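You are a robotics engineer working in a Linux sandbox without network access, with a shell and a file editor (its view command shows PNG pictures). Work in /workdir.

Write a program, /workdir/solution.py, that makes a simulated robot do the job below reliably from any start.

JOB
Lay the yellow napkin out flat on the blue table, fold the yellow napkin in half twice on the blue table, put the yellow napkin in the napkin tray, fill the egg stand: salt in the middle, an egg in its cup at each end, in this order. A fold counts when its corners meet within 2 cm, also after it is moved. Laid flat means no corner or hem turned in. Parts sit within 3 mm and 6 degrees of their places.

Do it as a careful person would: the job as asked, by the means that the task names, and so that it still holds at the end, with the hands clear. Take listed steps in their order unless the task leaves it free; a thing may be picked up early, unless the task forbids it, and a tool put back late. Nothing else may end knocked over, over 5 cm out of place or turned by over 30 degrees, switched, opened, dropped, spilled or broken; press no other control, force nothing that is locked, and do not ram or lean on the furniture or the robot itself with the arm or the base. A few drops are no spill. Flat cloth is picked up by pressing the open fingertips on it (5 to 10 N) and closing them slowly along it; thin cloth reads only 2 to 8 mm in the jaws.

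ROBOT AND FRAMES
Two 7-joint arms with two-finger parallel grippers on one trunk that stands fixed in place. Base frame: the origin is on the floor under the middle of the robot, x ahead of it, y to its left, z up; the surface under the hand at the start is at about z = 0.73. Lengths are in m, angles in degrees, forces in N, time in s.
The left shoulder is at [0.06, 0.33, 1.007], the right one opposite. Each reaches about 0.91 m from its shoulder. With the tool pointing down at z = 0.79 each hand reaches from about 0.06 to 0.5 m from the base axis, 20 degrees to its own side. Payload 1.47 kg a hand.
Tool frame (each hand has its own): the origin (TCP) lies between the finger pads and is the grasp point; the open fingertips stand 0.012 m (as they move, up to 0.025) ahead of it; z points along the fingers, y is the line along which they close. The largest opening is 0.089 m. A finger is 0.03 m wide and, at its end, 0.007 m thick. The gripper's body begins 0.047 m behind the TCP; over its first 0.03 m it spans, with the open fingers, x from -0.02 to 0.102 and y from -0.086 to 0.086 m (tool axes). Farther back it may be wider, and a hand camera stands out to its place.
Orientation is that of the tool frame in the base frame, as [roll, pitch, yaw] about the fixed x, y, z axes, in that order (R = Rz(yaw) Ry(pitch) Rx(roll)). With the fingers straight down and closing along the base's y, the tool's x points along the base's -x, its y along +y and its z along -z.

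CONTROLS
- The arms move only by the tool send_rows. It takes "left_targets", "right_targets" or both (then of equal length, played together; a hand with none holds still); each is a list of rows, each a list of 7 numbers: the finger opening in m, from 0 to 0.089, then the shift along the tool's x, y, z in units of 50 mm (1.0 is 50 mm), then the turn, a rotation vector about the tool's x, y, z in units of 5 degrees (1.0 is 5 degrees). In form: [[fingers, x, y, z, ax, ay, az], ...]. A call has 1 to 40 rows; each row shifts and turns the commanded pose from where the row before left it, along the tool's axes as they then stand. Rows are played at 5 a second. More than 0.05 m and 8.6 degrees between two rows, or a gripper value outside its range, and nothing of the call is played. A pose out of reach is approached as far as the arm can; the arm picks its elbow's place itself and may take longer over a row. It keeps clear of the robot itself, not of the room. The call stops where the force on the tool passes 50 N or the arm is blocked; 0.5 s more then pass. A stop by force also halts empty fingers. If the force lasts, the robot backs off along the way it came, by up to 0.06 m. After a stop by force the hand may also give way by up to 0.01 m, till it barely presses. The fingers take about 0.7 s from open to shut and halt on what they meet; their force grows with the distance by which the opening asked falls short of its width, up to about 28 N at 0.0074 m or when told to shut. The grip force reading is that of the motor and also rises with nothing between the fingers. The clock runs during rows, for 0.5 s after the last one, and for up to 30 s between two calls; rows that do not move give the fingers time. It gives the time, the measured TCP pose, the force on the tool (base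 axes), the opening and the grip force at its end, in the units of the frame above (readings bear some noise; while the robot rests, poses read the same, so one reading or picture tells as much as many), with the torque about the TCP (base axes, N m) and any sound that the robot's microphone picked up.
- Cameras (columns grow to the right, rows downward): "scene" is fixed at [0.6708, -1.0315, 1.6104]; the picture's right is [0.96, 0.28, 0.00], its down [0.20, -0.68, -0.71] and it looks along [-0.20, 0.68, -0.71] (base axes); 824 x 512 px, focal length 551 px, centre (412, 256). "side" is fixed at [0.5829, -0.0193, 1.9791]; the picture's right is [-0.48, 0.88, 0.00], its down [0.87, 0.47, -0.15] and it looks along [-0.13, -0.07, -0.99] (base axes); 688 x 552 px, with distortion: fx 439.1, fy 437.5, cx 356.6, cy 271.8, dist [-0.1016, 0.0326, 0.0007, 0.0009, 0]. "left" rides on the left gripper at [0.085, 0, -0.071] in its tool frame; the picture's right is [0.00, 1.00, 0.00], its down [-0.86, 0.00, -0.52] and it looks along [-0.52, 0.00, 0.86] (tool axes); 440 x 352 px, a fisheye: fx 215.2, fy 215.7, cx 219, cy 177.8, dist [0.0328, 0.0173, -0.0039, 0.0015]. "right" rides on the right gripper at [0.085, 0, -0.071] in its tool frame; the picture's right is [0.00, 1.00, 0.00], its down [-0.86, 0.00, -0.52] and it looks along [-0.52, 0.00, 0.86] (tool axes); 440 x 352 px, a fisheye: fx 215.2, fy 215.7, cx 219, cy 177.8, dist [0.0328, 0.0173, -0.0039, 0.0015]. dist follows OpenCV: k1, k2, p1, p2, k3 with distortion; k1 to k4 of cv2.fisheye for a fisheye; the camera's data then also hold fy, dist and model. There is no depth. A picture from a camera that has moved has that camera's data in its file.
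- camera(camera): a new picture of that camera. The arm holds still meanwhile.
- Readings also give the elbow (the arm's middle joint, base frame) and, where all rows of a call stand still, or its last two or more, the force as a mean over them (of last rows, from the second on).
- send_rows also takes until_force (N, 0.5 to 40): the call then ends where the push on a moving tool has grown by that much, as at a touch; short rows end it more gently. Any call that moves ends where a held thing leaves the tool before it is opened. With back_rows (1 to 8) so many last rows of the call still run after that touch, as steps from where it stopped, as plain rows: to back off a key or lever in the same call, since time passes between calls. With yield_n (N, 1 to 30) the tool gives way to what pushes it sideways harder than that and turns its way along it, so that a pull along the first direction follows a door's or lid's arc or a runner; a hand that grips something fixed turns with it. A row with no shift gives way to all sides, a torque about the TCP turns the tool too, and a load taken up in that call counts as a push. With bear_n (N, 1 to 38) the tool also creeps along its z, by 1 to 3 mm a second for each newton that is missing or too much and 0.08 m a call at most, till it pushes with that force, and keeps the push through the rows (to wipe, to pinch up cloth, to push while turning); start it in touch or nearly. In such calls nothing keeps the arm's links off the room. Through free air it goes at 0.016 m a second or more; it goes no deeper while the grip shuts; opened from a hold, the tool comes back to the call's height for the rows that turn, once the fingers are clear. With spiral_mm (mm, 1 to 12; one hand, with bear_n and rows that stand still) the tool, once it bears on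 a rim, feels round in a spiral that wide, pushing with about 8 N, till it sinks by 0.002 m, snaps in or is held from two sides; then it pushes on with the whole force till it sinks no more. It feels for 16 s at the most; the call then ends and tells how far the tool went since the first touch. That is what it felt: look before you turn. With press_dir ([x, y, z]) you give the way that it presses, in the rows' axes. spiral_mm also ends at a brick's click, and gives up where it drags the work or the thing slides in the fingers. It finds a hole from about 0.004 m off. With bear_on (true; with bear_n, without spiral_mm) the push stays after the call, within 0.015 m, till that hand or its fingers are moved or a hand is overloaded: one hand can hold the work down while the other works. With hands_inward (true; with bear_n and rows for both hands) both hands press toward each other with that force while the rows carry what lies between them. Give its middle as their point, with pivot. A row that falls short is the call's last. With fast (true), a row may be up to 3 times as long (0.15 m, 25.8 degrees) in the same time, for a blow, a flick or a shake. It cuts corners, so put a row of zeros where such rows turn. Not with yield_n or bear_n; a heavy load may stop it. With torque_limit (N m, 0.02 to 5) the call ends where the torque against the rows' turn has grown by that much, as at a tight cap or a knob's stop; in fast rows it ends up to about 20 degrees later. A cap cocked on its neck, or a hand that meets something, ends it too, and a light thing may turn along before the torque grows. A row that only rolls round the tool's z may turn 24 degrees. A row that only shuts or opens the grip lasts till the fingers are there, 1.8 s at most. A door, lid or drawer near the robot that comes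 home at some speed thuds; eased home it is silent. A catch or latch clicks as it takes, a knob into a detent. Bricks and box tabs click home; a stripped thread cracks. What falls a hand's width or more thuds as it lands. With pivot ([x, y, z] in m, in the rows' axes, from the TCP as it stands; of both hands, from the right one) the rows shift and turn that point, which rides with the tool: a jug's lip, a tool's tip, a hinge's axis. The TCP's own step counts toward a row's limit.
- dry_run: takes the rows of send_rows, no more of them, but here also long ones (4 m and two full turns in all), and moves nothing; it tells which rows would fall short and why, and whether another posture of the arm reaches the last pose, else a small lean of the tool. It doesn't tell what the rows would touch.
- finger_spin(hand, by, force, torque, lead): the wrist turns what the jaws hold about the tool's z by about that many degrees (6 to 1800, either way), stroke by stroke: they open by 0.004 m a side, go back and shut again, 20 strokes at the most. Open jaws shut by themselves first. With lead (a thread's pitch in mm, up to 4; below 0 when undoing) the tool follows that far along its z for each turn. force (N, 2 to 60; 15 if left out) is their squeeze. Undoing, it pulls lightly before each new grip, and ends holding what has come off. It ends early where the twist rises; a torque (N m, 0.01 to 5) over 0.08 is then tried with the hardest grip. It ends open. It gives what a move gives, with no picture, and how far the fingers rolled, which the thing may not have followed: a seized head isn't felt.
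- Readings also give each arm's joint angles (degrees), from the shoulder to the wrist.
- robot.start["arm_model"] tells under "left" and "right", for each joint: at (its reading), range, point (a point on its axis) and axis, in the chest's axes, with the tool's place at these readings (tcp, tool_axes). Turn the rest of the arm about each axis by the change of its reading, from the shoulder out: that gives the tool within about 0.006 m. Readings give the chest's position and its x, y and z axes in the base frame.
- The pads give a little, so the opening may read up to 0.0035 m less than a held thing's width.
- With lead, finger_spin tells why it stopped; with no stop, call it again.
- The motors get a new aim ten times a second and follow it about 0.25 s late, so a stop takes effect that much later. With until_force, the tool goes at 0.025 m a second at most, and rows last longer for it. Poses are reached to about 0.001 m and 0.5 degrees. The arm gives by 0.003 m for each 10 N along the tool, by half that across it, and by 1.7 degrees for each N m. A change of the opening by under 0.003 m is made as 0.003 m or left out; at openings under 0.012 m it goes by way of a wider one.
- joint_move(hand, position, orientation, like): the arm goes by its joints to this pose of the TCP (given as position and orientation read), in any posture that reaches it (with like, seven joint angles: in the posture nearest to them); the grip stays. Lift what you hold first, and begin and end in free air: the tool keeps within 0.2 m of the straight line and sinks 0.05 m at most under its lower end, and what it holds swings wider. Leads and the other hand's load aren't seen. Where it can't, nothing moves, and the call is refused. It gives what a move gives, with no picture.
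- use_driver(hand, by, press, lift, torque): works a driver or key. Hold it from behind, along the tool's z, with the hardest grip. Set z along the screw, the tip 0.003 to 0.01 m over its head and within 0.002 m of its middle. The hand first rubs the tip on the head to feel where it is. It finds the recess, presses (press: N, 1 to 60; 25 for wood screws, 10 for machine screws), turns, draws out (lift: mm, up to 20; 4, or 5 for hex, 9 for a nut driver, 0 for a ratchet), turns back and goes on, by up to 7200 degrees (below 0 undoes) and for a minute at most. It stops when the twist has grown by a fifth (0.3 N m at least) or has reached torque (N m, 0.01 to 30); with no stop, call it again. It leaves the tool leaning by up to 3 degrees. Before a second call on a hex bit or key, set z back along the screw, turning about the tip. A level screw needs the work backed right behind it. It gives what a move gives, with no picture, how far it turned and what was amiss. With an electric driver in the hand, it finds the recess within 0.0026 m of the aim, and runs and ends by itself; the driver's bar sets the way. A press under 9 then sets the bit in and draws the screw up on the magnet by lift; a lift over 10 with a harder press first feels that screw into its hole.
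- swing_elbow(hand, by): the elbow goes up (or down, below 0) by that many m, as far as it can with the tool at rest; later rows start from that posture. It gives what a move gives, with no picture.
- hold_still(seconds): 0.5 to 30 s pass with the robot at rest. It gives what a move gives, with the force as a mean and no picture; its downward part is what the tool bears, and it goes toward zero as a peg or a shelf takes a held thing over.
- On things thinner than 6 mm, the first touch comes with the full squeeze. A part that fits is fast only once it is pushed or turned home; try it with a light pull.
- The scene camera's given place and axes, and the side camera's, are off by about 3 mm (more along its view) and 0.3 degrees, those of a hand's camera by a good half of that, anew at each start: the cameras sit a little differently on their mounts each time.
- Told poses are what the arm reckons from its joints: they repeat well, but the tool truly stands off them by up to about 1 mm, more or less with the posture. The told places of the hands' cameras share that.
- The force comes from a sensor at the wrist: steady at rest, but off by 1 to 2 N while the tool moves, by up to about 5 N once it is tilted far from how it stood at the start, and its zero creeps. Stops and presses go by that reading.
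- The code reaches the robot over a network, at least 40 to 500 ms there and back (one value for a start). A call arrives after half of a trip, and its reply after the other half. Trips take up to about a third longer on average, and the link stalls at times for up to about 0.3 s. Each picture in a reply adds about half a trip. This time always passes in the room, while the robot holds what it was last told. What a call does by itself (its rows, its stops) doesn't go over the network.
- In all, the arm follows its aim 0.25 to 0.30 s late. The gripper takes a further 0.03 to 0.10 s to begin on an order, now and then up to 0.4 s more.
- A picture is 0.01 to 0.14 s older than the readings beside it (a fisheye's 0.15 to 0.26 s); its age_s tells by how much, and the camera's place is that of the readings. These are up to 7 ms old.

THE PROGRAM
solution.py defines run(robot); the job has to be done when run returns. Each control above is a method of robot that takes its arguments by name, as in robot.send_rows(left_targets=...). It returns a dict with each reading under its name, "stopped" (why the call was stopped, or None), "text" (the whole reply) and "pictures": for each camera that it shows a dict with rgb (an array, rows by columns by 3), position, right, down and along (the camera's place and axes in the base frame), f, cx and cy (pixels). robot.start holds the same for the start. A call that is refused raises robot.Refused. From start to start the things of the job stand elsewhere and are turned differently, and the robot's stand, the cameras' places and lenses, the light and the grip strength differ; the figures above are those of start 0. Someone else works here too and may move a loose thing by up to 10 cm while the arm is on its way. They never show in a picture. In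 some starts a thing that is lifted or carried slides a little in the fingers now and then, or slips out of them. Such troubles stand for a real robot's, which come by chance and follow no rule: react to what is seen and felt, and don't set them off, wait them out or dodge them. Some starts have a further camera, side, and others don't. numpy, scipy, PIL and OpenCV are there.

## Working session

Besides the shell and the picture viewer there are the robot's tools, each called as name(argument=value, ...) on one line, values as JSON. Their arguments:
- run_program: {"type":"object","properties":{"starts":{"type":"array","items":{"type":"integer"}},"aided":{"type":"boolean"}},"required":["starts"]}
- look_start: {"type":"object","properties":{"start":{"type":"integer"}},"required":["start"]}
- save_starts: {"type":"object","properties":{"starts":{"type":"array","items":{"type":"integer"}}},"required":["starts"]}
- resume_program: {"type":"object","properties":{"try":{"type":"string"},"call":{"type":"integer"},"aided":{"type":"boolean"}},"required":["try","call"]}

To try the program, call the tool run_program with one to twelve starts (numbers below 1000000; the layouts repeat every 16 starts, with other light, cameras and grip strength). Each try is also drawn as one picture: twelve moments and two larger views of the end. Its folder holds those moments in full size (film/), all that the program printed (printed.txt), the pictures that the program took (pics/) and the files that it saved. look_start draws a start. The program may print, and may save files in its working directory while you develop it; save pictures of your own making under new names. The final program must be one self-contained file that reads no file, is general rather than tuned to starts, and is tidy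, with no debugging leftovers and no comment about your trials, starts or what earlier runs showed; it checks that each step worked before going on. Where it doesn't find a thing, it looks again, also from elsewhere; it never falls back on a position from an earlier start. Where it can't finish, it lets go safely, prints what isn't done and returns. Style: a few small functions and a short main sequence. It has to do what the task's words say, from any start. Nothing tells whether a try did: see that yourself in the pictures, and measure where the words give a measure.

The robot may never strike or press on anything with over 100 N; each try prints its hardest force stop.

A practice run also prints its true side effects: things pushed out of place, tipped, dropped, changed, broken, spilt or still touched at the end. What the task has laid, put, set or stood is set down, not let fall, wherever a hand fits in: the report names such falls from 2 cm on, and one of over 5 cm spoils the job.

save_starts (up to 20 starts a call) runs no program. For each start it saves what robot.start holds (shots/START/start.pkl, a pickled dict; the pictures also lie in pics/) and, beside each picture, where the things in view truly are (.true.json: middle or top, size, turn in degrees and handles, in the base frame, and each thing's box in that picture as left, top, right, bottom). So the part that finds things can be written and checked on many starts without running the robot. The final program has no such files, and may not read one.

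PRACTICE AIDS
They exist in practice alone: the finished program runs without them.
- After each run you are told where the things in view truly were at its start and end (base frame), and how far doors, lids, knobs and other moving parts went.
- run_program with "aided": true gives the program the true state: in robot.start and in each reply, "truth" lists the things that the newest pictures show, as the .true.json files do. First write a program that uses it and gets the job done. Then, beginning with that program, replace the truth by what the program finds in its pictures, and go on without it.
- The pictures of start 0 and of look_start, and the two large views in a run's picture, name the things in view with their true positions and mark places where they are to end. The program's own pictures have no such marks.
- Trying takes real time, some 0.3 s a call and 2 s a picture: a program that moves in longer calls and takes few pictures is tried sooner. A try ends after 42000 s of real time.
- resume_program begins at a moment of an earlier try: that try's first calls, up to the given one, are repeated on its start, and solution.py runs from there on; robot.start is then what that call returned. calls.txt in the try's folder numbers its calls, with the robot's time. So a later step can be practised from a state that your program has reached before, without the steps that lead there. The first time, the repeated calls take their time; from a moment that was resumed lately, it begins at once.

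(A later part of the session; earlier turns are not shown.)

```bash
cd /workdir; cat src/h_fold.py src/z_main.py src/y_debug.py
```

```text
# ---------------------------------------------------------------- sliding, folding and stowing

# How a fold is held: from the left and right corners to the fingers, the bite, and how far the held end then reaches.
Hem = collections.namedtuple('Hem', 'insets bite reach')
HEMS = [Hem((0.018, 0.018), HEM_BITE, 0.019), Hem((0.022, 0.016), 0.05, 0.032)]
QUARTER = (CLOTH / 2 + 0.005,) * 2
TOW_BITE = 0.04
TRAIL = 0.135           # from the towing fingers to the part of the napkin that drags


def swept(corners, goal, spin, bow=np.zeros(2)):
    """The places that these points pass as their middle goes to the goal, bowing aside, and they turn about it."""
    middle = corners.mean(0)
    return np.array([middle + share * (goal - middle) + np.sin(np.pi * share) * bow + (corners - middle) @ turn(UP, share * spin)[:2, :2].T
                     for share in np.linspace(0, 1, 7)])


def room_along(table, stages):
    return table.room(np.concatenate([resample(stage, 60) for stage in stages])).min()


def push(arms, table, spots, yaws, opening, floor=0.0):
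    """Presses on the napkin and takes it along, each hand through its spots and yaws; False if the arms cannot."""
    def pose(stage, height):
        return {h: tips_at(xy[stage], height, reaching(h, at(xy[stage], TABLE + TIPS + height), yaws[h][stage]), opening) for h, xy in spots.items()}
    path = [pose(stage, floor) for stage in range(7)]
    if not all(is_clear(table, leg) for leg in path) or not arms.can(pose(0, 0.12), *path[::2]):
        return False
    if arms.travel(pose(0, 0.12)) or not bear_down(arms, path[0], 4):
        return False
    sunk = {h: UP * (arms.position(h)[2] - path[0][h][0][2]) for h in spots}
    arms.move(*({h: (p + sunk[h], axes) for h, (p, axes, _) in leg.items()} for leg in path[1:]), step=0.015, bear_n=4)
    arms.move({'step': 0.015, **{h: (arms.position(h) + UP * 0.03,) for h in spots}}, {h: (arms.position(h) + UP * 0.11,) for h in spots})
    truth(arms, 'slid')
    return True


def slide(arms, table, outline, way, centre, spins):
    """Brings the napkin to this centre with both hands and turns it by one of the spins; gives that spin."""
    corners = outline.facing(-way)
    shift = (centre - corners.mean(0)) @ way
    for spin in spins:
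        goal = centre + (max(0, table.front + 0.02 - swept(corners, centre, spin)[-1, :, 0].min()), 0)
        routes = [swept(corners, goal, spin, bow) for bow in sorted(np.mgrid[-0.09:0.04:0.03, -0.04:0.05:0.02].reshape(2, -1).T, key=np.linalg.norm)]
        stages = max(routes, key=lambda route: min(0.012, room_along(table, route), route[..., 0].min() - table.front))
        depths = (0.6, 0.4) if spin < -30 else (0.7 if shift > 0 else 0.2,) * 2
        spots = {h: np.array([(1 - depth) * side, (1 - depth) * (1 - side), depth * (1 - side), depth * side]) @ stages
                 for h, depth, side in zip(HANDS, depths, (0.88, 0.12))}
        log('SLIDE', spin, goal - corners.mean(0))
        if push(arms, table, spots, {h: 180 * SIDE[h] + spin * np.linspace(-0.5, 0.5, 7) for h in HANDS}, 0.012):
            return spin
    raise Failed('there is no room to slide the napkin')


def choose_lane(table, patch, width):
    """The point on the table's front edge and the yaw from which a strip of this width has the most room."""
    def merit(lane):
        y, yaw = lane
        strip = box((table.front, y) + 0.12 * heading(yaw), (0.24, width), yaw)
        return min(0.025, table.room(resample(strip, 80)).min()) - 0.05 * abs(y - patch.centre[1]) - 0.0003 * abs(yaw)
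    y, yaw = max(itertools.product(patch.centre[1] + np.linspace(-0.05, 0.05, 21), range(-12, 13, 4)), key=merit)
    return np.array([table.front, y]), yaw


def end_bar(table, corners, hem):
    """The bar, with the cameras outward, that holds the side between these two corners, the left one first."""
    along = unit(corners[1] - corners[0])
    sites = [Site(0, xy + SIDE[h] * inset * along, normal(along), 1.0, 1.0) for h, xy, inset in zip(HANDS, corners, hem.insets)]
    grips = [grip for h, site in zip(HANDS, sites) for _, grip in grips_at(table, h, site, hem.bite) if abs(grip.yaw) > 200]
    return Bar(grips) if len(grips) == 2 else None


def doubling(bar, edge, yaw, out):
    """Where the free end comes to lie, and the poses that hang it over the table's edge, drag it there and turn back."""
    hang, way, skew = CLOTH - bar.grips[0].bite, heading(yaw), bar.span / 2 * abs(np.sin(np.radians(yaw)))
    end, start = edge + (0.035 + skew) * way, edge - (out + skew) * way
    forth = [bar.pose(start, hang + 0.01, yaw), bar.pose(start, 0.18 if out > 0 else hang, yaw), bar.pose(end + 0.02 * way, 0.15 if out > 0 else hang - 0.04, yaw)]
    return end, forth + [bar.pose(end + ahead * way, height, yaw) for ahead, height in ((hang - 0.07, 0.13), (0.165, 0.125), (0.12, 0.1), (0.08, 0.065))]


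def plan_fold(arms, table, outline, corners, lane, hem):
    """The bar, its hold and the distance in front of the table with which the arms can make a fold; None if they cannot."""
    edge, way = lane[0], heading(lane[1])
    for more, out in itertools.product((0, 0.007), (0.04, 0.02, -0.02)):
        hold = hem._replace(insets=np.add(hem.insets, more))
        bar = end_bar(table, corners, hold)
        if bar:
            end, legs = doubling(bar, *lane, out)
            if bar.can(arms, table, lifting(bar, outline.middle, *lane, CLOTH - hem.bite) + legs + bar.laying(end + 0.015 * way, lane[1], -way, (), LOOSEN)):
                return bar, hold, out


def near_corners(arms, expected, way):
    """Both near corners, each seen by the hand beside it; one that is not seen is placed by the other."""
    seen = [near_corner(arms, h, xy, way) for h, xy in zip(HANDS, expected)]
    log('corners', *seen, 'expected', np.array(expected))
    shifts = [xy - place for xy, place in zip(seen, expected) if xy is not None]
    return expected + np.array(shifts) if shifts else None


def fold(arms, table, patch, outline, way, folds):
    """Hangs the napkin from the side that this way leads from, lays its lower half down and the upper half back on it.

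    A second fold is aimed at the left corners, where the layers are open. Gives False if the hands cannot get at that side.
    """
    corners = outline.facing(-way)[:2]
    edge, yaw = lane = choose_lane(table, patch, np.linalg.norm(corners[1] - corners[0]))
    plan = plan_fold(arms, table, outline, corners, lane, HEMS[folds])
    if not plan or not approach(arms, patch, plan[0]):
        return False
    bar, hem, out = plan
    seen = near_corners(arms, corners, heading(bar.yaw))
    if seen is None or np.abs(seen - corners).max() > 0.03:
        return True
    bar = end_bar(table, seen, hem) or bar
    mark(outline, bar)
    log('FOLD', hem, 'out', out, 'lane', edge, yaw, 'span', bar.span)
    truth(arms, 'before')
    if pinch(arms, bar, widest={'left': 0.007} if folds else None):
        return True
    peek(arms, bar.hands, 'lift')
    end, legs = doubling(bar, edge, yaw, out)
    arms.move(*lifting(bar, outline.middle, edge, yaw, CLOTH - hem.bite)[:-1], legs[0], step=0.04)
    truth(arms, 'hung')
    if len(holding(arms, HANDS)) == 2:
        arms.move(*legs, {'rows': 2}, step=0.035)
    if len(holding(arms, HANDS)) == 2:
        lay_back(arms, bar, hem, end, yaw, (1, 0) if folds else (0.5, 0.5))
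    else:
        lay_down(arms, table, patch, bar, False, False)
    return True


def lay_back(arms, bar, hem, end, yaw, weights):
    """Looks for the corners of the lower half and lets the held ones down on them, the left and right by these weights."""
    offsets = (bar.span / 2 + hem.insets) * (1, -1)
    expected = end + np.outer(offsets, heading(yaw + 90))
    lower = near_corners(arms, expected, heading(yaw))
    for h in HANDS:
        shot(arms, h, 'look' + h)
    truth(arms, 'look')
    lower = expected if lower is None else lower
    yaw = bearing(lower[0] - lower[1]) - 90
    middle = weights @ (lower - np.outer(offsets, heading(yaw + 90))) + hem.reach * heading(yaw)
    log('aim', middle, yaw)
    lay(arms, bar.laying(middle, yaw, -heading(yaw), ((0.02, 0.017),), LOOSEN, 0.013))
    truth(arms, 'released')


def fold_in_half(arms, table, patch, outline, way, folds):
    """Adds a fold to so many, sliding the napkin within reach if need be; gives its outline then."""
    for attempt in range(4):
        if not fold(arms, table, patch, outline, way, folds):
            a, b, c, d = outline.facing(-way)
            skew = wrapped(bearing(a + d - b - c) - 90 - patch.yaw)
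            way = heading(bearing(way) + slide(arms, table, outline, way, patch.point(0.01, 0), [-skew, 0]))
        outline = view_napkin(arms, table, patch.centre)
        if outline.misfit(folds) > 0.03:
            break
    return outline


def fold_twice(arms, table, patch, outline):
    """Folds the flat napkin toward the robot, turns its crease to the right and folds it again; gives its outline then."""
    outline = fold_in_half(arms, table, patch, outline, patch.away, 0)
    log('HALF', outline.misfit(1), outline.sides(), outline.blunt())
    if outline.misfit(1) > 0.015:
        return outline
    way = heading(90 + slide(arms, table, outline, patch.away, patch.centre, (-85, -75, -60)))
    return fold_in_half(arms, table, patch, view_napkin(arms, table, patch.centre), way, 1)


def shake_out(arms, table, patch, outline):
    """Opens a badly folded napkin by lifting its top layer alone, which a light pinch inside the near left corner takes."""
    for attempt in range(3):
        corner = outline.nearest(outline.middle + (-0.3, 0.3))
        inside = corner + 0.04 * unit(outline.middle - corner)
        sites = [Site(0, inside - 0.015 * way, way, 0.0, 0.0) for way in CIRCLE[::15]]
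        choices = [(-cost, Bar([grip], patch.yaw), False) for site in sites for cost, grip in grips_at(table, 'left', site, 0.026)]
        spread(arms, table, patch, outline, *choose_bar(arms, table, patch, outline, choices, False), force=4)
        outline = view_napkin(arms, table, patch.centre)
        log('UNFOLD', outline.misfit(1), outline.misfit(2))
        if min(outline.misfit(1), outline.misfit(2)) > 0.035:
            break
    return outline


def fold_napkin(arms, table, patch):
    """Lays the napkin flat and folds it twice, anew if the folds are not true; gives its outline."""
    outline = view_napkin(arms, table, patch.centre)
    for slack in SLACKS:
        outline = lay_flat(arms, table, patch, outline)
        log('FLAT')
        outline = fold_twice(arms, table, patch, outline)
        log('QUARTER', outline.misfit(2), outline.sides(), outline.blunt())
        inspect(arms, outline)
        slack = SLACKS[-1] if arms.state['time'] > 400 else slack  # debug
        if outline.misfit(2) < slack:
            return outline
        if min(outline.misfit(1), outline.misfit(2)) < 0.035 and slack < SLACKS[-1]:
            outline = shake_out(arms, table, patch, outline)
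        if slack == SLACKS[-1]: break  # debug
    raise Failed('the napkin is not folded neatly')


SLACKS = (0.0115, 0.03)


def nudge(arms, table, outline, yaw, goal, spin, floor=0.0):
    """Slides and turns the folded napkin, whose closed corner points along this yaw, with the right hand alone."""
    middle = outline.quadrangle().mean(0)
    spots = swept(middle + np.outer((-0.015, 0.015), heading(yaw)), goal, spin)[:, 0]
    yaws = (yaw + spin / 2 + 90) % 180 - 270 + spin * np.linspace(-0.5, 0.5, 7)
    log('NUDGE', goal - middle, spin)
    return push(arms, table, {'right': spots}, {'right': yaws}, 0.055, floor)


def closed_corner(outline, yaw):
    """The folded napkin's corner that points about along this yaw, and the yaw of its diagonal."""
    corners = outline.quadrangle()
    corner = corners[np.argmax(corners @ heading(yaw))]
    return corner, yaw + wrapped(bearing(corner - corners.mean(0)) - yaw)


def entries(tray):
    """The yaws at which the napkin may be towed into the tray, each with its cost."""
    return [(wrapped(tray.yaw + 45 + 90 * k) + askew, abs(askew) * 2) for k in range(4) for askew in (0, -6, 6, -12, 12)]


def line_up(arms, table, outline, yaw):
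    """Slides the folded napkin to where a nearly straight tow leads into the tray; gives its yaw there."""
    tray, middle, choices = table.one('tray'), outline.quadrangle().mean(0), []
    for (entry, cost), bend, distance in itertools.product(entries(tray), range(-40, 41, 10), (0.3, 0.33, 0.36)):
        goal, spin = tray.xy - distance * heading(entry + bend * 0.6), wrapped(entry + bend - yaw)
        cost += abs(bend) + 0.1 * abs(spin) + 50 * np.linalg.norm(goal - middle) + 200 * max(0, goal[0] - 0.62)
        choices.append((cost, goal, spin))

    def has_room(choice):
        _, goal, spin = choice
        stages = swept(box(middle, QUARTER, yaw + 45), goal, spin)
        return stages[-1, :, 0].min() > table.front + 0.01 and table.room(goal + 0.12 * heading(yaw + spin)) > 0.025 and room_along(table, stages[1:]) > 0.005
    for cost, goal, spin in itertools.islice(filter(has_room, sorted(choices, key=lambda choice: choice[0])), 8):
        log('LINE', cost, goal)
        if nudge(arms, table, outline, yaw, goal, spin):
            return yaw + spin
    return yaw


def towing(start, yaw, end, entry):
    """The fingers' places and the napkin's yaws as it is towed on a smooth curve from the start to the end."""
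    t, a, b = np.linspace(0, 1, 21)[:, None], start - TRAIL * heading(yaw), end - TRAIL * heading(entry)
    third = np.linalg.norm(b - a) / 3
    trail = (1 - t) ** 3 * a + 3 * t * (1 - t) * ((1 - t) * (a + third * heading(yaw)) + t * (b - third * heading(entry))) + t ** 3 * b
    yaws = yaw + wrapped(bearing(np.gradient(trail, axis=0, edge_order=2).T) - yaw)
    return trail + TRAIL * heading(yaws).T, yaws


def tow(arms, table, patch, outline, yaw):
    """Raises the folded napkin by the corner from which all its layers hang and tows it over the tray's rim; gives its yaw then."""
    (corner, yaw), tray = closed_corner(outline, yaw), table.one('tray')
    site, choices = Site(0, outline.nearest(corner), -heading(yaw), 1.0, 1.0), []
    for entry, cost in entries(tray):
        path, yaws = towing(site.xy + TOW_BITE * site.inward, yaw, tray.xy + (0.126 - TOW_BITE) * heading(entry), entry)
        choices += [(cost + np.abs(np.diff(yaws)).sum(), path, yaws, Bar([grip], yaw)) for _, grip in grips_at(table, 'right', site, TOW_BITE)]
    for cost, path, yaws, bar in sorted(choices, key=lambda choice: choice[0])[:16]:
        gone = np.r_[0, np.cumsum(np.linalg.norm(np.diff(path, axis=0), axis=1))]
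        heights = np.minimum(0.09, np.minimum(0.03 + 1.5 * gone, 0.013 + 0.9 * (gone[-1] - gone)))
        legs = [bar.pose(*stage) for stage in zip(path[1:-1], heights[1:], yaws[1:])] + bar.laying(path[-1], yaws[-1], heading(yaws[-1]), (), LOOSEN, 0.008)
        if all(map(bar.can_turn, yaws, path)) and bar.can(arms, table, legs[:-5:2] + legs[-5:]):
            mark(outline, bar)
            log('STOW', 'tray', tray.xy, tray.yaw, 'cost', cost, 'yaws', yaws[0], yaws[-1], 'final', wrapped(yaws[-1] - tray.yaw) % 90)
            if not (approach(arms, patch, bar) and is_unmoved(arms, 'right', outline, bar.middle)) or pinch(arms, bar):
                return yaw
            truth(arms, 'lifted')
            arms.move(*legs[:-6], step=0.025)
            lay(arms, legs[-6:])
            truth(arms, 'stowed')
            return yaws[-1]
    raise Failed('there is no room to tow the napkin into the tray')


def stow(arms, table, patch, outline):
    """Puts the folded napkin in the tray and sees that it lies within the rim."""
    yaw, lined_up = -45, False
    for attempt in range(7):
        table.survey(arms, {'right': ['tray']})
        tray, yaw = table.one('tray'), closed_corner(outline, yaw)[1]
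        out = tray.gap(outline.rim).max()
        log('IN TRAY', out, 'yaw', yaw, (yaw - tray.yaw) % 90, outline.middle - tray.xy)
        if out < (-0.009 if attempt < 4 else 0):
            return
        if out < 0.05:
            nudge(arms, table, outline, yaw, tray.xy, 45 - (yaw - tray.yaw) % 90, 0.006)
        elif lined_up or tray.gap(outline.rim).min() < 0:
            yaw = tow(arms, table, patch, outline, yaw)
        else:
            yaw, lined_up = line_up(arms, table, outline, yaw), True
        outline = view_napkin(arms, table, arms.position('right')[:2])
    raise Failed('the napkin is not in the tray')


def run(robot):
    arms = Arms(robot)
    ARMS.append(arms)
    try:
        table = Table(arms)
        patch = choose_patch(table)
        retune()
        log('PATCH', patch.centre, patch.yaw, 'front', table.front, 'tray', table.one('tray').xy, table.one('tray').yaw, HEMS[1])
        calibrate(arms, table)
        clear_patch(arms, table, patch)
        calibrate_right(arms, view_napkin(arms, table, patch.centre).middle)
        table.survey(arms, {'right': ['tray']})
        stow(arms, table, patch, fold_napkin(arms, table, patch))
        truth(arms, 'in')
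        if arms.state['time'] < 400:
            fill_stand(arms, table)
            truth(arms, 'end')
    except Exception:
        import traceback
        log(*traceback.format_exc().split('\n')[-6:])

# ---- debugging
ARMS = []
NOTES = [0]
RNG = []
LAST = []


def log(*items):
    def short(v):
        if isinstance(v, (float, np.floating)):
            return f'{v:.3f}'
        if isinstance(v, np.ndarray):
            return str(np.round(v, 4).tolist())
        if isinstance(v, dict) and 'own_corners' in v:
            return f"own={v['own_corners']} top={v['top_z']} open={v['lies_open']}"
        return v.split('; the commanded')[0][:200] if isinstance(v, str) else str(v)
    with open('log.txt', 'a') as f:
        f.write(f"{ARMS[0].state['time']:6.1f} " + ' '.join(short(v) for v in items) + '\n')


def napkin(arms, fresh=False):
    if fresh:
        arms.state.update(arms.robot.camera(camera='scene'))
    t = arms.state.get('truth') or []
    found = [o for o in (t['things'] if isinstance(t, dict) else t) if o['name'] == 'yellow napkin']
    return found[0] if found else None


SCENES = [(.67, -1.03), (.76, -1.04), (.48, .76), (.62, .54), (.76, .59), (.15, -.87), (.75, -.92), (.71, .47), (.5, 1.14), (.01, .42), (.7, .74), (.63, 1.24), (.72, -.97), (.72, -.93), (.61, .96), (.76, .96)]


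def layout():
    return int(np.linalg.norm(np.array(SCENES) - ARMS[0].robot.start['pictures']['scene']['position'][:2], axis=1).argmin())


def retune():
    if layout() % 2:
        HEMS[1] = Hem((0.022, 0.016), 0.029, 0.021)


def inspect(arms, o):
    if not 0.2 < o.spread < 0.35:
        return
    corner = o.facing(-heading(0))[0]
    p = at(corner + 0.085 * heading(180), 0.81)
    arms.travel({'left': (at(p, 0.95), down(180), OPEN), 'right': aside('right', o.middle)}, {'left': (p, down(180), OPEN)})
    NOTES[0] += 1
    pic = arms.picture('left')
    view = Overhead(pic, corner + (0.02, -0.02), 0.06, TABLE + 0.005, 0.00025)
    im = np.ascontiguousarray(cv2.remap(pic['rgb'], view.uv, None, cv2.INTER_CUBIC)[::-1, ::-1, ::-1])
    c = truth(arms, 'close')
    for q in c:
        q = (view.lens + (q - view.lens) * (view.z - view.lens[2]) / (q[2] - view.lens[2]))[:2]
        cv2.circle(im, tuple(int(round(x)) for x in (np.array(im.shape[1::-1]) - 1 - (q - view.origin)[::-1] / view.cell)), 3, (0, 255, 0), -1)
    cv2.putText(im, str(round(1000 * spatial.distance.pdist(c).max())), (5, 470), 0, 1, (0, 0, 0), 2)
    cv2.imwrite(f'close_{NOTES[0]:02d}.png', im)
    arms.travel({'left': (at(p, 0.95),)}, {'left': aside('left', o.middle)})


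def truth(arms, tag):
    n = napkin(arms, True)
    if n:
        c = np.array(n['own_corners'])
        log('TRUTH', tag, 'apart', round(1000 * spatial.distance.pdist(c).max()), n)
        return c


def shot(arms, hand, tag):
    NOTES[0] += 1
    im = cv2.resize(arms.picture(hand)['rgb'][20:290, 70:370, ::-1], None, fx=2, fy=2, interpolation=cv2.INTER_CUBIC)
    cv2.imwrite(f'shot_{NOTES[0]:02d}_{tag}.png', im)


def mark(o, bar):
    name, im, px = LAST
    for g in bar.grips:
        cv2.arrowedLine(im, px(g.start - g.site.inward * g.opening / 2), px(g.start + g.site.inward * g.opening / 2), (0, 0, 255) if g.hand == 'right' else (255, 0, 0), 3, tipLength=.3)
    cv2.imwrite(name, im)


def peek(arms, hands, tag):
    NOTES[0] += 1
    crops = [arms.picture(h)['rgb'][140:290, 145:295, ::-1] for h in hands]
    im = cv2.resize(np.hstack(crops + [np.zeros_like(crops[0])] * (2 - len(crops))), None, fx=2, fy=2, interpolation=cv2.INTER_CUBIC)
    cv2.putText(im, f"{arms.state['time']:.0f} {tag} {[round(arms.width(h) * 1000, 1) for h in hands]}", (5, 290), 0, .8, (0, 255, 0), 2)
    cv2.imwrite(f'peek_{NOTES[0]:02d}_{tag}.png', im)


def note(arms, o):
    pic = o.view.pic
    view = Overhead(pic, o.view.xy.mean((0, 1)), 0.26)
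    im = np.ascontiguousarray(cv2.remap(pic['rgb'], view.uv, None, cv2.INTER_CUBIC)[::-1, ::-1, ::-1])
    px = lambda p: tuple(int(round(x)) for x in (np.array(im.shape[1::-1]) - 1 - (np.asarray(p[:2]) - view.origin)[::-1] / view.cell))
    for i in o.tips:
        if o.corner(i) > 0:
            cv2.putText(im, f'{o.corner(i):.1f}', px(o.rim[i]), 0, .7, (255, 255, 255), 2)
    n = napkin(arms, True)
    for p in n['own_corners'] if n else []:
        cv2.drawMarker(im, px(p), (0, 255, 0), 0, 12, 2)
    cv2.putText(im, f"t={arms.state['time']:.0f} a={o.spread:.2f}", (5, 510), 0, 1, (0, 0, 0), 2)
    NOTES[0] += 1
    cv2.imwrite(f'nap_{NOTES[0]:02d}.png', im)
    LAST[:] = f'nap_{NOTES[0]:02d}.png', im, px
    log('view', NOTES[0], o.spread, np.round(o.sides(), 3), np.round(o.blunt() * 1000), n)
    log('quad', o.quadrangle())
    log('joints', *(np.round(arms.state[h + '_joint angles']).astype(int) for h in HANDS))


def note_things(arms, view, found, merit):
    pic = [p for p in arms.state['pictures'].values()][-1]
    im = np.ascontiguousarray(cv2.remap(pic['rgb'], view.uv, None, cv2.INTER_CUBIC)[..., ::-1])
    names = {'cup': 'egg cup', 'egg': 'boiled egg', 'salt': 'salt shaker', 'holder': 'pulp egg holder', 'stand': 'egg stand', 'tray': 'tray'}
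    NOTES[0] += 1
    for t in found:
        cv2.polylines(im, [np.round((view.silhouette(t.body()) - view.origin) / view.cell * 8).astype(np.int32)[:, ::-1]], True, (0, 0, 255), 1, cv2.LINE_AA, 3)
        T = arms.state.get('truth') or []
        T = [o.get('centre', o.get('top')) for o in (T['things'] if isinstance(T, dict) else T) if o['name'] == names[t.kind]]
        error = min((t.xy - c[:2] for c in T), key=np.linalg.norm) * 1000 if T else None
        log('seen', NOTES[0], t.kind, t.xy, t.foot, 'lying' if t.lying else '', round(t.yaw), merit, 'err', None if error is None else np.round(error, 1))
    cv2.imwrite(f'thing_{NOTES[0]:02d}.png', im[::-1, ::-1])


def seated(arms):
    T = arms.state.get('truth') or []
    T = T['things'] if isinstance(T, dict) else T
    stand = [o['centre'] for o in T if o['name'] == 'egg stand']
    if not stand:
        return 'no stand in truth'
    rel = lambda o: np.round((np.array(o['centre']) - stand[0]) * 1000).astype(int).tolist()[:2]
    return ' '.join(f"{o['name'].split()[-1]}{rel(o)}z{o['foot_top_z'][0]}t{o['tilt']}".replace(' ', '') for o in T
                    if o['name'] in ('egg cup', 'boiled egg', 'salt shaker') and abs(rel(o)[0]) < 40)
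```

```bash
cd /workdir; cat src/a_head.py src/b_arms.py src/c_vision.py src/f_napkin.py
```

```text
"""Lays out, folds and stows the napkin, then fills the egg stand."""
import collections
import contextlib
import itertools

import cv2
import numpy as np
from scipy import ndimage, optimize, spatial
from scipy.spatial.transform import Rotation

HANDS = ('left', 'right')
SIDE = {'left': 1, 'right': -1}
TABLE = 0.73
OPEN = 0.089
TIPS = 0.026            # from the TCP to the tips of nearly shut fingers
CLOTH = 0.33            # the napkin's side
UP = np.array([0.0, 0.0, 1.0])


class Failed(Exception):
    """A step that cannot be finished."""


def unit(v):
    return np.asarray(v, float) / max(np.linalg.norm(v), 1e-9)


def heading(degrees):
    return np.array([np.cos(np.radians(degrees)), np.sin(np.radians(degrees))])


def bearing(v):
    return np.degrees(np.arctan2(v[1], v[0]))


def wrapped(degrees):
    return (degrees + 180) % 360 - 180


def at(xy, z):
    return np.array([xy[0], xy[1], z])


def best(choices):
    """The (merit, choice) pair with the most merit."""
    return max(choices, key=lambda pair: pair[0])


def turn(axis, degrees):
    return Rotation.from_rotvec(unit(axis) * np.radians(degrees)).as_matrix()


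# ---------------------------------------------------------------- arms

def down(yaw):
    """Fingers down; at yaw 0 they close along y and the camera is on the robot's side."""
    return turn(UP, yaw) @ np.diag([-1.0, 1.0, -1.0])


def from_shoulder(hand, p):
    return np.asarray(p) - [0.06, 0.33 * SIDE[hand], 1.007]


def in_reach(hand, p, axes):
    pointing = axes[..., 2]
    v = from_shoulder(hand, p) - 0.247 * pointing
    return np.hypot((v * pointing).sum(-1), np.linalg.norm(np.cross(v, pointing), axis=-1) - 0.076) < 0.622


def reaching(hand, p, yaw):
    """Fingers down, and leaning outward no more than the reach demands."""
    v = from_shoulder(hand, p)
    choices = Rotation.from_rotvec(np.outer(np.radians(range(0, 80, 2)), unit([v[1], -v[0], 0]))).as_matrix() @ down(yaw)
    return choices[np.argmax(np.r_[in_reach(hand, p, choices)[:-1], True])]


def wrist_allows(hand, xy, yaw):
    """Whether the wrist's last joint keeps off its ends with the hand at this place and yaw."""
    return abs(SIDE[hand] * (yaw - bearing(from_shoulder(hand, at(xy, 0)))) - 180) < 173


def pack(hand, p, axes, opening):
    """A pose as numbers to interpolate: position, lean (a rotation vector), the wrist's yaw, opening."""
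    axis = np.cross(-UP, axes[:, 2])
    lean = unit(axis) * np.arctan2(np.linalg.norm(axis), -axes[2, 2])
    yaw = bearing(-(Rotation.from_rotvec(-lean).as_matrix() @ axes)[:, 0])
    return np.r_[p, lean, np.radians(SIDE[hand] * ((SIDE[hand] * yaw + 20) % 360 - 20)), opening]


def unpack(v):
    return v[:3], Rotation.from_rotvec(v[3:6]).as_matrix() @ down(np.degrees(v[6])), v[7]


def hand_points(p, axes, opening):
    """Points on the fingers, body and camera of a hand in this pose."""
    fingers = [(x, side * (opening / 2 + out), z) for x in (-0.015, 0, 0.015) for side in (-1, 1)
               for out, z in ((0.007, TIPS), (0.015, 0), (0.03, -0.025), (0.042, -0.047))]
    body = [(x, y, -0.085) for x in (-0.035, 0, 0.035) for y in np.linspace(-0.06, 0.06, 5)]
    camera = [(x, y, z) for x, z in ((0.07, -0.06), (0.102, -0.047), (0.11, -0.085)) for y in (-0.025, 0, 0.025)]
    return p + np.array(fingers + body + camera) @ axes.T


class Arms:
    """Moves the hands along straight lines in the base frame and keeps the last readings."""

    def __init__(self, robot):
        self.robot = robot
        self.state = dict(robot.start)
        self.grip = {h: min(OPEN, self.state[h + '_width']) for h in HANDS}
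        self.lens_offset = {h: np.zeros(3) for h in HANDS}
        self.hue = {}

    def position(self, hand):
        return np.array(self.state[hand + '_position'], float)

    def axes(self, hand):
        return Rotation.from_euler('xyz', self.state[hand + '_orientation'], degrees=True).as_matrix()

    def width(self, hand):
        return self.state[hand + '_width']

    def picture(self, hand):
        self.state.update(self.robot.camera(camera=hand))
        pic = self.state['pictures'][hand]
        return dict(pic, position=pic['position'] + self.axes(hand) @ self.lens_offset[hand],
                    hue=self.hue.setdefault(hand, table_hue(pic)))

    def rows(self, legs, step, swing):
        now = {h: (self.position(h), self.axes(h), self.grip[h]) for h in HANDS if any(h in leg for leg in legs)}
        rows = {h: [] for h in now}
        for leg in legs:
            goal = {h: tuple(old if new is None else new for old, new in
                             itertools.zip_longest(now[h], leg.get(h, ()))) for h in now}
            ends = {h: (pack(h, *now[h]), pack(h, *goal[h])) for h in now}
            count = max([leg.get('rows', 1)] + [int(np.ceil(max(
                np.linalg.norm((b - a)[:3]) / leg.get('step', step),
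                np.degrees(np.hypot(np.linalg.norm((b - a)[3:6]) * 1.3, (b - a)[6] * 1.05)) / swing))) for a, b in ends.values()])
            for h, (a, b) in ends.items():
                for p, axes, opening in map(unpack, np.linspace(a, b, count + 1)[1:]):
                    last_p, last_axes, _ = now[h]
                    twist = Rotation.from_matrix(last_axes.T @ axes).as_rotvec(degrees=True)
                    rows[h].append(np.r_[np.clip(opening, 0, OPEN), last_axes.T @ (p - last_p) / 0.05, twist / 5].tolist())
                    now[h] = (p, axes, opening)
        return rows, {h: pose[0] for h, pose in now.items()}

    def move(self, *legs, step=0.048, **options):
        """Each leg maps hands to (position, axes, opening); None keeps a value. Returns what cut the move short."""
        rows, goals = self.rows(legs, step, 22 if options.get('fast') else 8)
        for i in range(0, len(next(iter(rows.values()))), 40):
            part = {h: r[i:i + 40] for h, r in rows.items()}
            self.state.update(self.robot.send_rows(**{h + '_targets': r for h, r in part.items()}, **options))
            if self.state['stopped']:
                log('STOP', self.state['stopped'])
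                return self.state['stopped']
            self.grip.update({h: r[-1][0] for h, r in part.items()})
        if any(np.linalg.norm(self.position(h) - goal) > 0.015 for h, goal in goals.items()):
            log('SHORT', {h: np.round(self.position(h) - goal, 3).tolist() for h, goal in goals.items()}, repr([l for l in self.state['text'].split('\n') if 'short' in l]))
            return 'out of reach'

    def travel(self, *legs):
        """A quick move through free air that comes to rest after each leg."""
        return self.move(*(part for leg in legs for part in (leg, {})), {}, step=0.09, fast=True)

    def can(self, *legs):
        rows, _ = self.rows(legs, 0.09, 22)
        text = self.robot.dry_run(**{h + '_targets': r[:40] for h, r in rows.items()})['text']
        if 'fall short' in text:
            log('CANNOT', text)
        return 'fall short' not in text

    def settle(self, poses):
        """Takes empty hands to these poses high over the table, by the joints if an arm has wound itself up."""
        self.travel(poses)
        for hand in [*poses] * 2:
            p, axes, _ = poses[hand]
            inward = -SIDE[hand] * bearing(from_shoulder(hand, p))
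            like = [inward, 0, 0, 110, 0, 70, inward - 180 + SIDE[hand] * np.degrees(pack(hand, p, axes, 0)[6])]
            strain = np.abs(np.subtract(self.state[hand + '_joint angles'], like))[[0, 2, 3, 6]].max()
            if strain > 85 or np.linalg.norm(self.position(hand) - p) > 0.015:
                log('WOUND', hand, np.round(self.state[hand + '_joint angles']), np.round(like), self.position(hand) - p)
                with contextlib.suppress(self.robot.Refused):
                    angles = Rotation.from_matrix(axes).as_euler('xyz', degrees=True)
                    self.state.update(self.robot.joint_move(hand=hand, position=list(p), orientation=list(angles), like=like))
                    log('UNWOUND', hand, np.round(self.state[hand + '_joint angles']))

# ---------------------------------------------------------------- pictures

def project(pic, points):
    """Pixel (column, row) of base-frame points in a hand camera's fisheye picture."""
    v = np.asarray(points, float) - pic['position']
    x, y, z = v @ pic['right'], v @ pic['down'], v @ pic['along']
    r = np.maximum(np.hypot(x, y), 1e-9)
    angle = np.arctan2(r, z)
    scale = angle * np.polyval([*pic['dist'][::-1], 1], angle ** 2) / r
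    return np.stack([pic['cx'] + pic['f'] * scale * x, pic['cy'] + pic['fy'] * scale * y], -1) - 0.5


def log_colours(pic):
    r, g, b = np.log(cv2.GaussianBlur(pic['rgb'].astype(np.float32), (0, 0), 0.6) + 4).transpose(2, 0, 1)
    return np.dstack([r - g, g - b, g])


def table_hue(pic):
    """Redness and yellowness of the table, the bluest wide surface in a picture from well above it."""
    upper = log_colours(pic)[:210, 60:380].reshape(-1, 3)
    upper = upper[upper[:, 2] > np.log(55), :2]
    return np.median(upper[upper.sum(1) < np.percentile(upper.sum(1), 10) + 0.15], 0)


def tints(pic):
    """Per pixel, against the table's blue: redness, yellowness and brightness (log ratios)."""
    colours = log_colours(pic)
    upper = colours[:210, 60:380].reshape(-1, 3)
    off = np.abs(upper[:, :2] - pic['hue']).sum(1) + (upper[:, 2] < np.log(55))
    return colours - np.r_[pic['hue'], np.median(upper[off <= max(0.08, np.percentile(off, 3)), 2])].astype(np.float32)


class Overhead:
    """A picture laid onto a level plane: rows run along x, columns along y."""

    def __init__(self, pic, centre, half, z=TABLE, cell=0.001):
        self.cell, self.origin, self.z, self.lens = cell, np.asarray(centre[:2]) - half, z, pic['position']
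        self.pic = pic  # debug
        count = np.round(2 * np.broadcast_to(half, 2) / cell).astype(int)
        self.xy = self.origin + cell * np.moveaxis(np.indices(count), 0, -1)
        self.uv = project(pic, np.dstack([self.xy, np.full(count, z)])).astype(np.float32)
        self.red, self.yellow, self.light = cv2.remap(tints(pic), self.uv, None, cv2.INTER_LINEAR,
                                                      borderValue=(0, 0, -9)).transpose(2, 0, 1)

    def sample(self, image, xy):
        return ndimage.map_coordinates(image, np.moveaxis((xy - self.origin) / self.cell, -1, 0), order=1)

    def silhouette(self, points):
        """The polygon, counterclockwise, that a convex body covers in this view."""
        rays = points - self.lens
        flat = (self.lens + rays * (self.z - self.lens[2]) / rays[:, 2:])[:, :2]
        return flat[cv2.convexHull(flat.astype(np.float32), returnPoints=False)[:, 0]]

    def covered(self, polygon, margin=0.0):
        mask = np.zeros(self.red.shape, np.uint8)
        cv2.fillPoly(mask, [np.round((polygon - self.origin) / self.cell).astype(np.int32)[:, ::-1]], 1)
        return morph(mask, cv2.MORPH_DILATE, round(margin / self.cell))


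def disc(radius):
    return cv2.getStructuringElement(cv2.MORPH_ELLIPSE, (2 * radius + 1,) * 2)


def morph(mask, operation, radius):
    return cv2.morphologyEx(mask.astype(np.uint8), operation, disc(radius)) > 0


def napkin_mask(view):
    yellow = morph((view.yellow > 0.42) & (view.yellow > 1.6 * view.red) & (view.light > -1.2), cv2.MORPH_OPEN, 2)
    wood = morph((view.red > 0.33) & (view.yellow < 1.35 * view.red), cv2.MORPH_OPEN, 4)
    pale = (view.red + view.yellow > 0.25) & (view.light > -0.7) & ~morph(wood, cv2.MORPH_DILATE, 3)
    rim = view.red + view.yellow > 0.45 * cv2.dilate(view.red + view.yellow, disc(3))
    mask = morph(yellow | (pale & rim & morph(yellow, cv2.MORPH_DILATE, 16)), cv2.MORPH_CLOSE, 2)
    labels, count = ndimage.label(morph(mask, cv2.MORPH_OPEN, 1))
    if count == 0:
        return mask
    return ndimage.binary_fill_holes(labels == 1 + np.argmax(ndimage.sum(yellow, labels, range(1, count + 1))))


def trace(view, mask):
    """The mask's outline in the base frame, counterclockwise, a point every millimetre."""
    ring = max(cv2.findContours(mask.astype(np.uint8), cv2.RETR_EXTERNAL, cv2.CHAIN_APPROX_NONE)[0], key=len)
    ring = ndimage.gaussian_filter1d(view.origin + view.cell * ring[:, 0, ::-1], 1.2, axis=0, mode='wrap')
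    ring = ring if cv2.contourArea(ring.astype(np.float32), True) > 0 else ring[::-1]
    return resample(ring)


def resample(polygon, count=None):
    """Evenly spaced points round a polygon: so many, or one every millimetre."""
    closed = np.r_[polygon, polygon[:1]]
    way = np.r_[0, np.cumsum(np.linalg.norm(np.diff(closed, axis=0), axis=1))]
    stops = np.linspace(0, way[-1], count or max(3, round(way[-1] / 0.001)), endpoint=False)
    return np.stack([np.interp(stops, way, closed[:, k]) for k in (0, 1)], 1)


def cross(a, b):
    return a[..., 0] * b[..., 1] - a[..., 1] * b[..., 0]


# ---------------------------------------------------------------- reading the napkin

STRIPE = 0.025
STRIPE_MARGINS = (0.017, 0.042)         # between the outer stripes and their hems
INSET = 0.015                           # from a corner to the middle of the fingers

# A place to pinch: its index on the rim, how surely it is a corner of the cloth, and how far it stands out.
Site = collections.namedtuple('Site', 'index xy inward corner tip')


def normal(v):
    return np.array([-v[1], v[0]])


def meeting(p, u, q, v):
    """Where the line through p along u meets the line through q along v."""
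    return p + u * cross(q - p, v) / cross(u, v)


class Outline:
    """The napkin as seen from above: its rim, counterclockwise, and its white stripes."""

    def __init__(self, view, mask):
        self.view, self.rim = view, trace(view, mask)
        self.middle = view.xy[mask].mean(0)
        self.spread = cv2.contourArea(self.rim.astype(np.float32)) / CLOTH ** 2
        self.white = (view.yellow < 0.66 * np.percentile(view.yellow[mask], 70)).astype(np.float32)
        back, ahead = self.rim - np.roll(self.rim, 14, 0), np.roll(self.rim, -14, 0) - self.rim
        self.bend = np.degrees(np.arctan2(cross(back, ahead), (back * ahead).sum(1)))
        self.tips = np.flatnonzero((self.bend == ndimage.maximum_filter1d(self.bend, 25, mode='wrap')) & (self.bend > 33))

    def nearest(self, xy):
        return self.rim[np.linalg.norm(self.rim - xy, axis=1).argmin()]

    def walk(self, i, way):
        return self.rim[(i + way * np.arange(400)) % len(self.rim)]

    def stripe_beside(self, points, inward):
        """How well a stripe runs along these points at one of the margins that it keeps from a hem."""
        near = np.linspace(0.002, 0.006, 3)
        margins = np.add.outer(STRIPE_MARGINS, (-0.002, 0, 0.002)).reshape(-1, 1, 1, 1)
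        inner, outer = (self.view.sample(self.white, points + (margins + offsets[:, None, None]) * inward).mean((1, 2))
                        for offsets in (np.r_[near, STRIPE - near], np.r_[-near, STRIPE + near]))
        return (inner - outer).max()

    def corner(self, i):
        """How surely a tip is a corner of the cloth: square, with a stripe along one of its hems."""
        ahead, back = self.walk(i, 1), self.walk(i, -1)
        flanks = unit(ahead[40] - ahead[8]), unit(back[40] - back[8])
        if abs(flanks[0] @ flanks[1]) > 0.32:
            return 0.0
        apex = meeting(ahead[8], flanks[0], back[8], flanks[1])
        match = max(self.stripe_beside(apex + np.outer(np.arange(0.008, 0.06, 0.003), a), b) for a, b in (flanks, flanks[::-1]))
        return ramp(match, 0.45, 0.7) * ramp(np.linalg.norm(apex - self.rim[i]), 0.016, 0.007)

    def hem(self, i, j):
        """How surely the rim from i to j is one hem: straight, with the stripes beside it or square to it."""
        count, chord = (j - i) % len(self.rim), self.rim[j] - self.rim[i]
        straight = ramp(np.linalg.norm(chord) * 1000 / max(count, 1), 0.88, 0.96)
        if not straight or not 80 < count < 370:
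            return 0.0
        points, inward = self.walk(i, 1)[6:count - 6:4], normal(unit(chord))
        band = self.view.sample(self.white, points + np.arange(0.005, 0.05, 0.004)[:, None, None] * inward)
        square = band.mean(0).var() / (band.var() + 0.02)
        return straight * max(0.15, ramp(self.stripe_beside(points, inward), 0.25, 0.6), 0.8 * ramp(square, 0.4, 0.7))

    def sites(self):
        sites, step = [], round(INSET * 1000)
        for i in self.tips:
            ahead, back, corner, tip = self.walk(i, 1), self.walk(i, -1), self.corner(i), ramp(self.bend[i], 30, 100)
            sites += [Site(i, flank[step], way * normal(unit(flank[42] - flank[6])), corner, 0.6 * tip) for way, flank in ((1, ahead), (-1, back))]
            if self.bend[i] > 55:
                sites.append(Site(i, ahead[0], unit(ahead[25] + back[25] - 2 * ahead[0]), corner, tip))
        for i in range(0, len(self.rim), 18):
            if np.abs(np.roll(self.bend, 16 - i)[:33]).max() < 33:
                sites.append(Site(i, self.rim[i], normal(unit(self.walk(i, 1)[14] - self.walk(i, -1)[14])), 0.0, 0.0))
        return sites

    def worth(self, a, b):
        """How much holding these two sites promises to open the napkin, and whether they end one whole hem."""
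        a, b = (a, b) if (b.index - a.index) % len(self.rim) < len(self.rim) / 2 else (b, a)
        chord, hem = self.rim[b.index] - self.rim[a.index], self.hem(a.index, b.index)
        length, across = np.linalg.norm(chord), ramp(min(s.inward @ normal(unit(chord)) for s in (a, b)), 0.5, 0.9)
        whole = hem * across * ramp(length, CLOTH - 0.03, CLOTH - 0.012) * (length < CLOTH + 0.015) * ramp(min(a.tip, b.tip), 0.2, 0.4)
        doubled = hem * min(a.corner, b.corner) * (length < CLOTH - 0.03)
        ends = sum(0.8 * s.corner + 0.3 * s.tip for s in (a, b)) * (1 - 0.7 * doubled)
        return ends + min(length, 0.33) / 0.3 + (1.5 * hem + 2 * whole) * (0.7 + 0.3 * across), whole > 0.3

    def quadrangle(self):
        """The corners of the four lines that fit the rim best, counterclockwise."""
        rough = cv2.boxPoints(cv2.minAreaRect(self.rim.astype(np.float32)))
        rough = rough[::1 if cross(rough[1] - rough[0], rough[2] - rough[1]) > 0 else -1]
        lines = []
        for a, b in zip(rough, np.roll(rough, -1, 0)):
            share = (self.rim - a) @ (b - a) / ((b - a) @ (b - a))
            side = self.rim[(np.abs(share - 0.5) < 0.36) & (cross(unit(b - a), self.rim - self.middle) < 0)]
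            lines.append(cv2.fitLine(side.astype(np.float32), cv2.DIST_L1, 0, 1e-4, 1e-3).reshape(2, 2))
        return np.array([meeting(p, u, q, v) for (u, p), (v, q) in zip(np.roll(lines, 1, 0), lines)], float)

    def facing(self, way):
        """The corners, counterclockwise, beginning with the side that faces this way."""
        corners = self.quadrangle()
        sides = np.roll(corners, -1, 0) - corners
        return np.roll(corners, -np.argmax([cross(way, unit(side)) for side in sides]), 0)

    def sides(self):
        corners = self.quadrangle()
        return np.linalg.norm(np.roll(corners, -1, 0) - corners, axis=1)

    def blunt(self):
        return np.array([np.linalg.norm(self.rim - corner, axis=1).min() for corner in self.quadrangle()])

    def is_flat(self, slack=0.0):
        return self.spread > 0.95 - 3 * slack and self.sides().min() > CLOTH - 0.016 - slack and self.blunt().max() < 0.009 + slack

    def misfit(self, folds):
        """How far the rim is from the rectangle that so many true folds leave."""
        excess = np.sort(self.sides()) - CLOTH / np.repeat([1 + (folds > 0), 1 + (folds > 1)], 2) - 0.003
        return max(excess.max(), -0.6 * excess.min(), self.blunt().max(), 0.1 * (0.97 - self.spread * 2 ** folds))


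def aside(hand, xy):
    return at((0.38, xy[1] + SIDE[hand] * 0.3), 1.06), down(270 * SIDE[hand]), OPEN


def view_napkin(arms, table, xy):
    """Looks from above, and again from elsewhere while the napkin is not wholly in view."""
    others = [table.spot(0.2, 0.5), table.spot(0.2, 0.25), table.spot(0.2, 0.75)]
    for attempt in range(5):
        xy = np.clip(xy, table.spot(0.1, 0.8), table.spot(0.26, 0.25))
        arms.settle({'right': eye(xy, 0.42, -270), 'left': aside('left', (0, min(xy[1], table.left - 0.4)))})
        view = Overhead(arms.picture('right'), xy, 0.32)
        mask = napkin_mask(view) & (view.xy[..., 0] > table.front - 0.03)
        if mask.sum() < 3000:
            xy = others[attempt % 3]
            continue
        outline = Outline(view, mask)
        note(arms, outline)
        if np.abs(outline.rim[:, 1] - xy[1]).max() < 0.22 or np.abs(outline.middle[1] - xy[1]) < 0.03:
            return outline
        xy = outline.middle
    raise Failed('the napkin is not in view')


def calibrate_right(arms, xy):
    """Finds how the right camera sits on its mount: its error turns with the hand, the napkin does not."""
    views = []
    for yaw, half in ((-90, 0.1), (-270, 0.085)):
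        p = at(np.clip(xy, (0.4, -0.4), (0.52, -0.1)) + 0.085 * heading(yaw), 1.06)
        arms.travel({'right': (p, down(yaw), OPEN)})
        views.append(Overhead(arms.picture('right'), xy, half).yellow)
    match = ndimage.zoom(cv2.matchTemplate(*views, cv2.TM_CCOEFF_NORMED), 121 / 31, order=3)
    shift = (np.array(np.unravel_index(match.argmax(), match.shape)) - 60) / 4000
    if match.max() > 0.8:
        arms.lens_offset['right'] += down(-270).T @ at(shift, 0) / 2
    log('lens right', arms.lens_offset['right'] * 1000, match.max())


def near_corner(arms, hand, expected, way):
    """The napkin's corner beside this hand, at the end from which this way leads; None if it is not near the place."""
    view = Overhead(arms.picture(hand), expected, 0.11)
    inward, steps = -SIDE[hand] * normal(way), np.arange(-0.05, 0.08, 0.001)
    cloth = view.sample(napkin_mask(view).astype(np.float32), expected + steps[:, None, None] * way + steps[:, None] * inward) > 0.5
    i, j = np.unravel_index(np.where(cloth, np.add.outer(steps, steps), 1).argmin(), cloth.shape)
    if min(i, j) < 10 or max(i, j) > 90:
        return None
    return expected + np.median(steps[cloth[:, j + 8:j + 36].argmax(0)]) * way + np.median(steps[cloth[i + 8:i + 32].argmax(1)]) * inward


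def is_unmoved(arms, hand, outline, xy):
    """Whether this hand's camera shows the napkin's rim near this place where the outline has it."""
    view = Overhead(arms.picture(hand), xy, 0.09)
    drawn, near = view.covered(outline.rim), np.linalg.norm(view.xy - xy, axis=-1) < 0.045
    seen = napkin_mask(view) & near
    overlap = (drawn & seen).sum() / (drawn & near | seen).sum()
    log('unmoved', overlap)
    return overlap > 0.6
```

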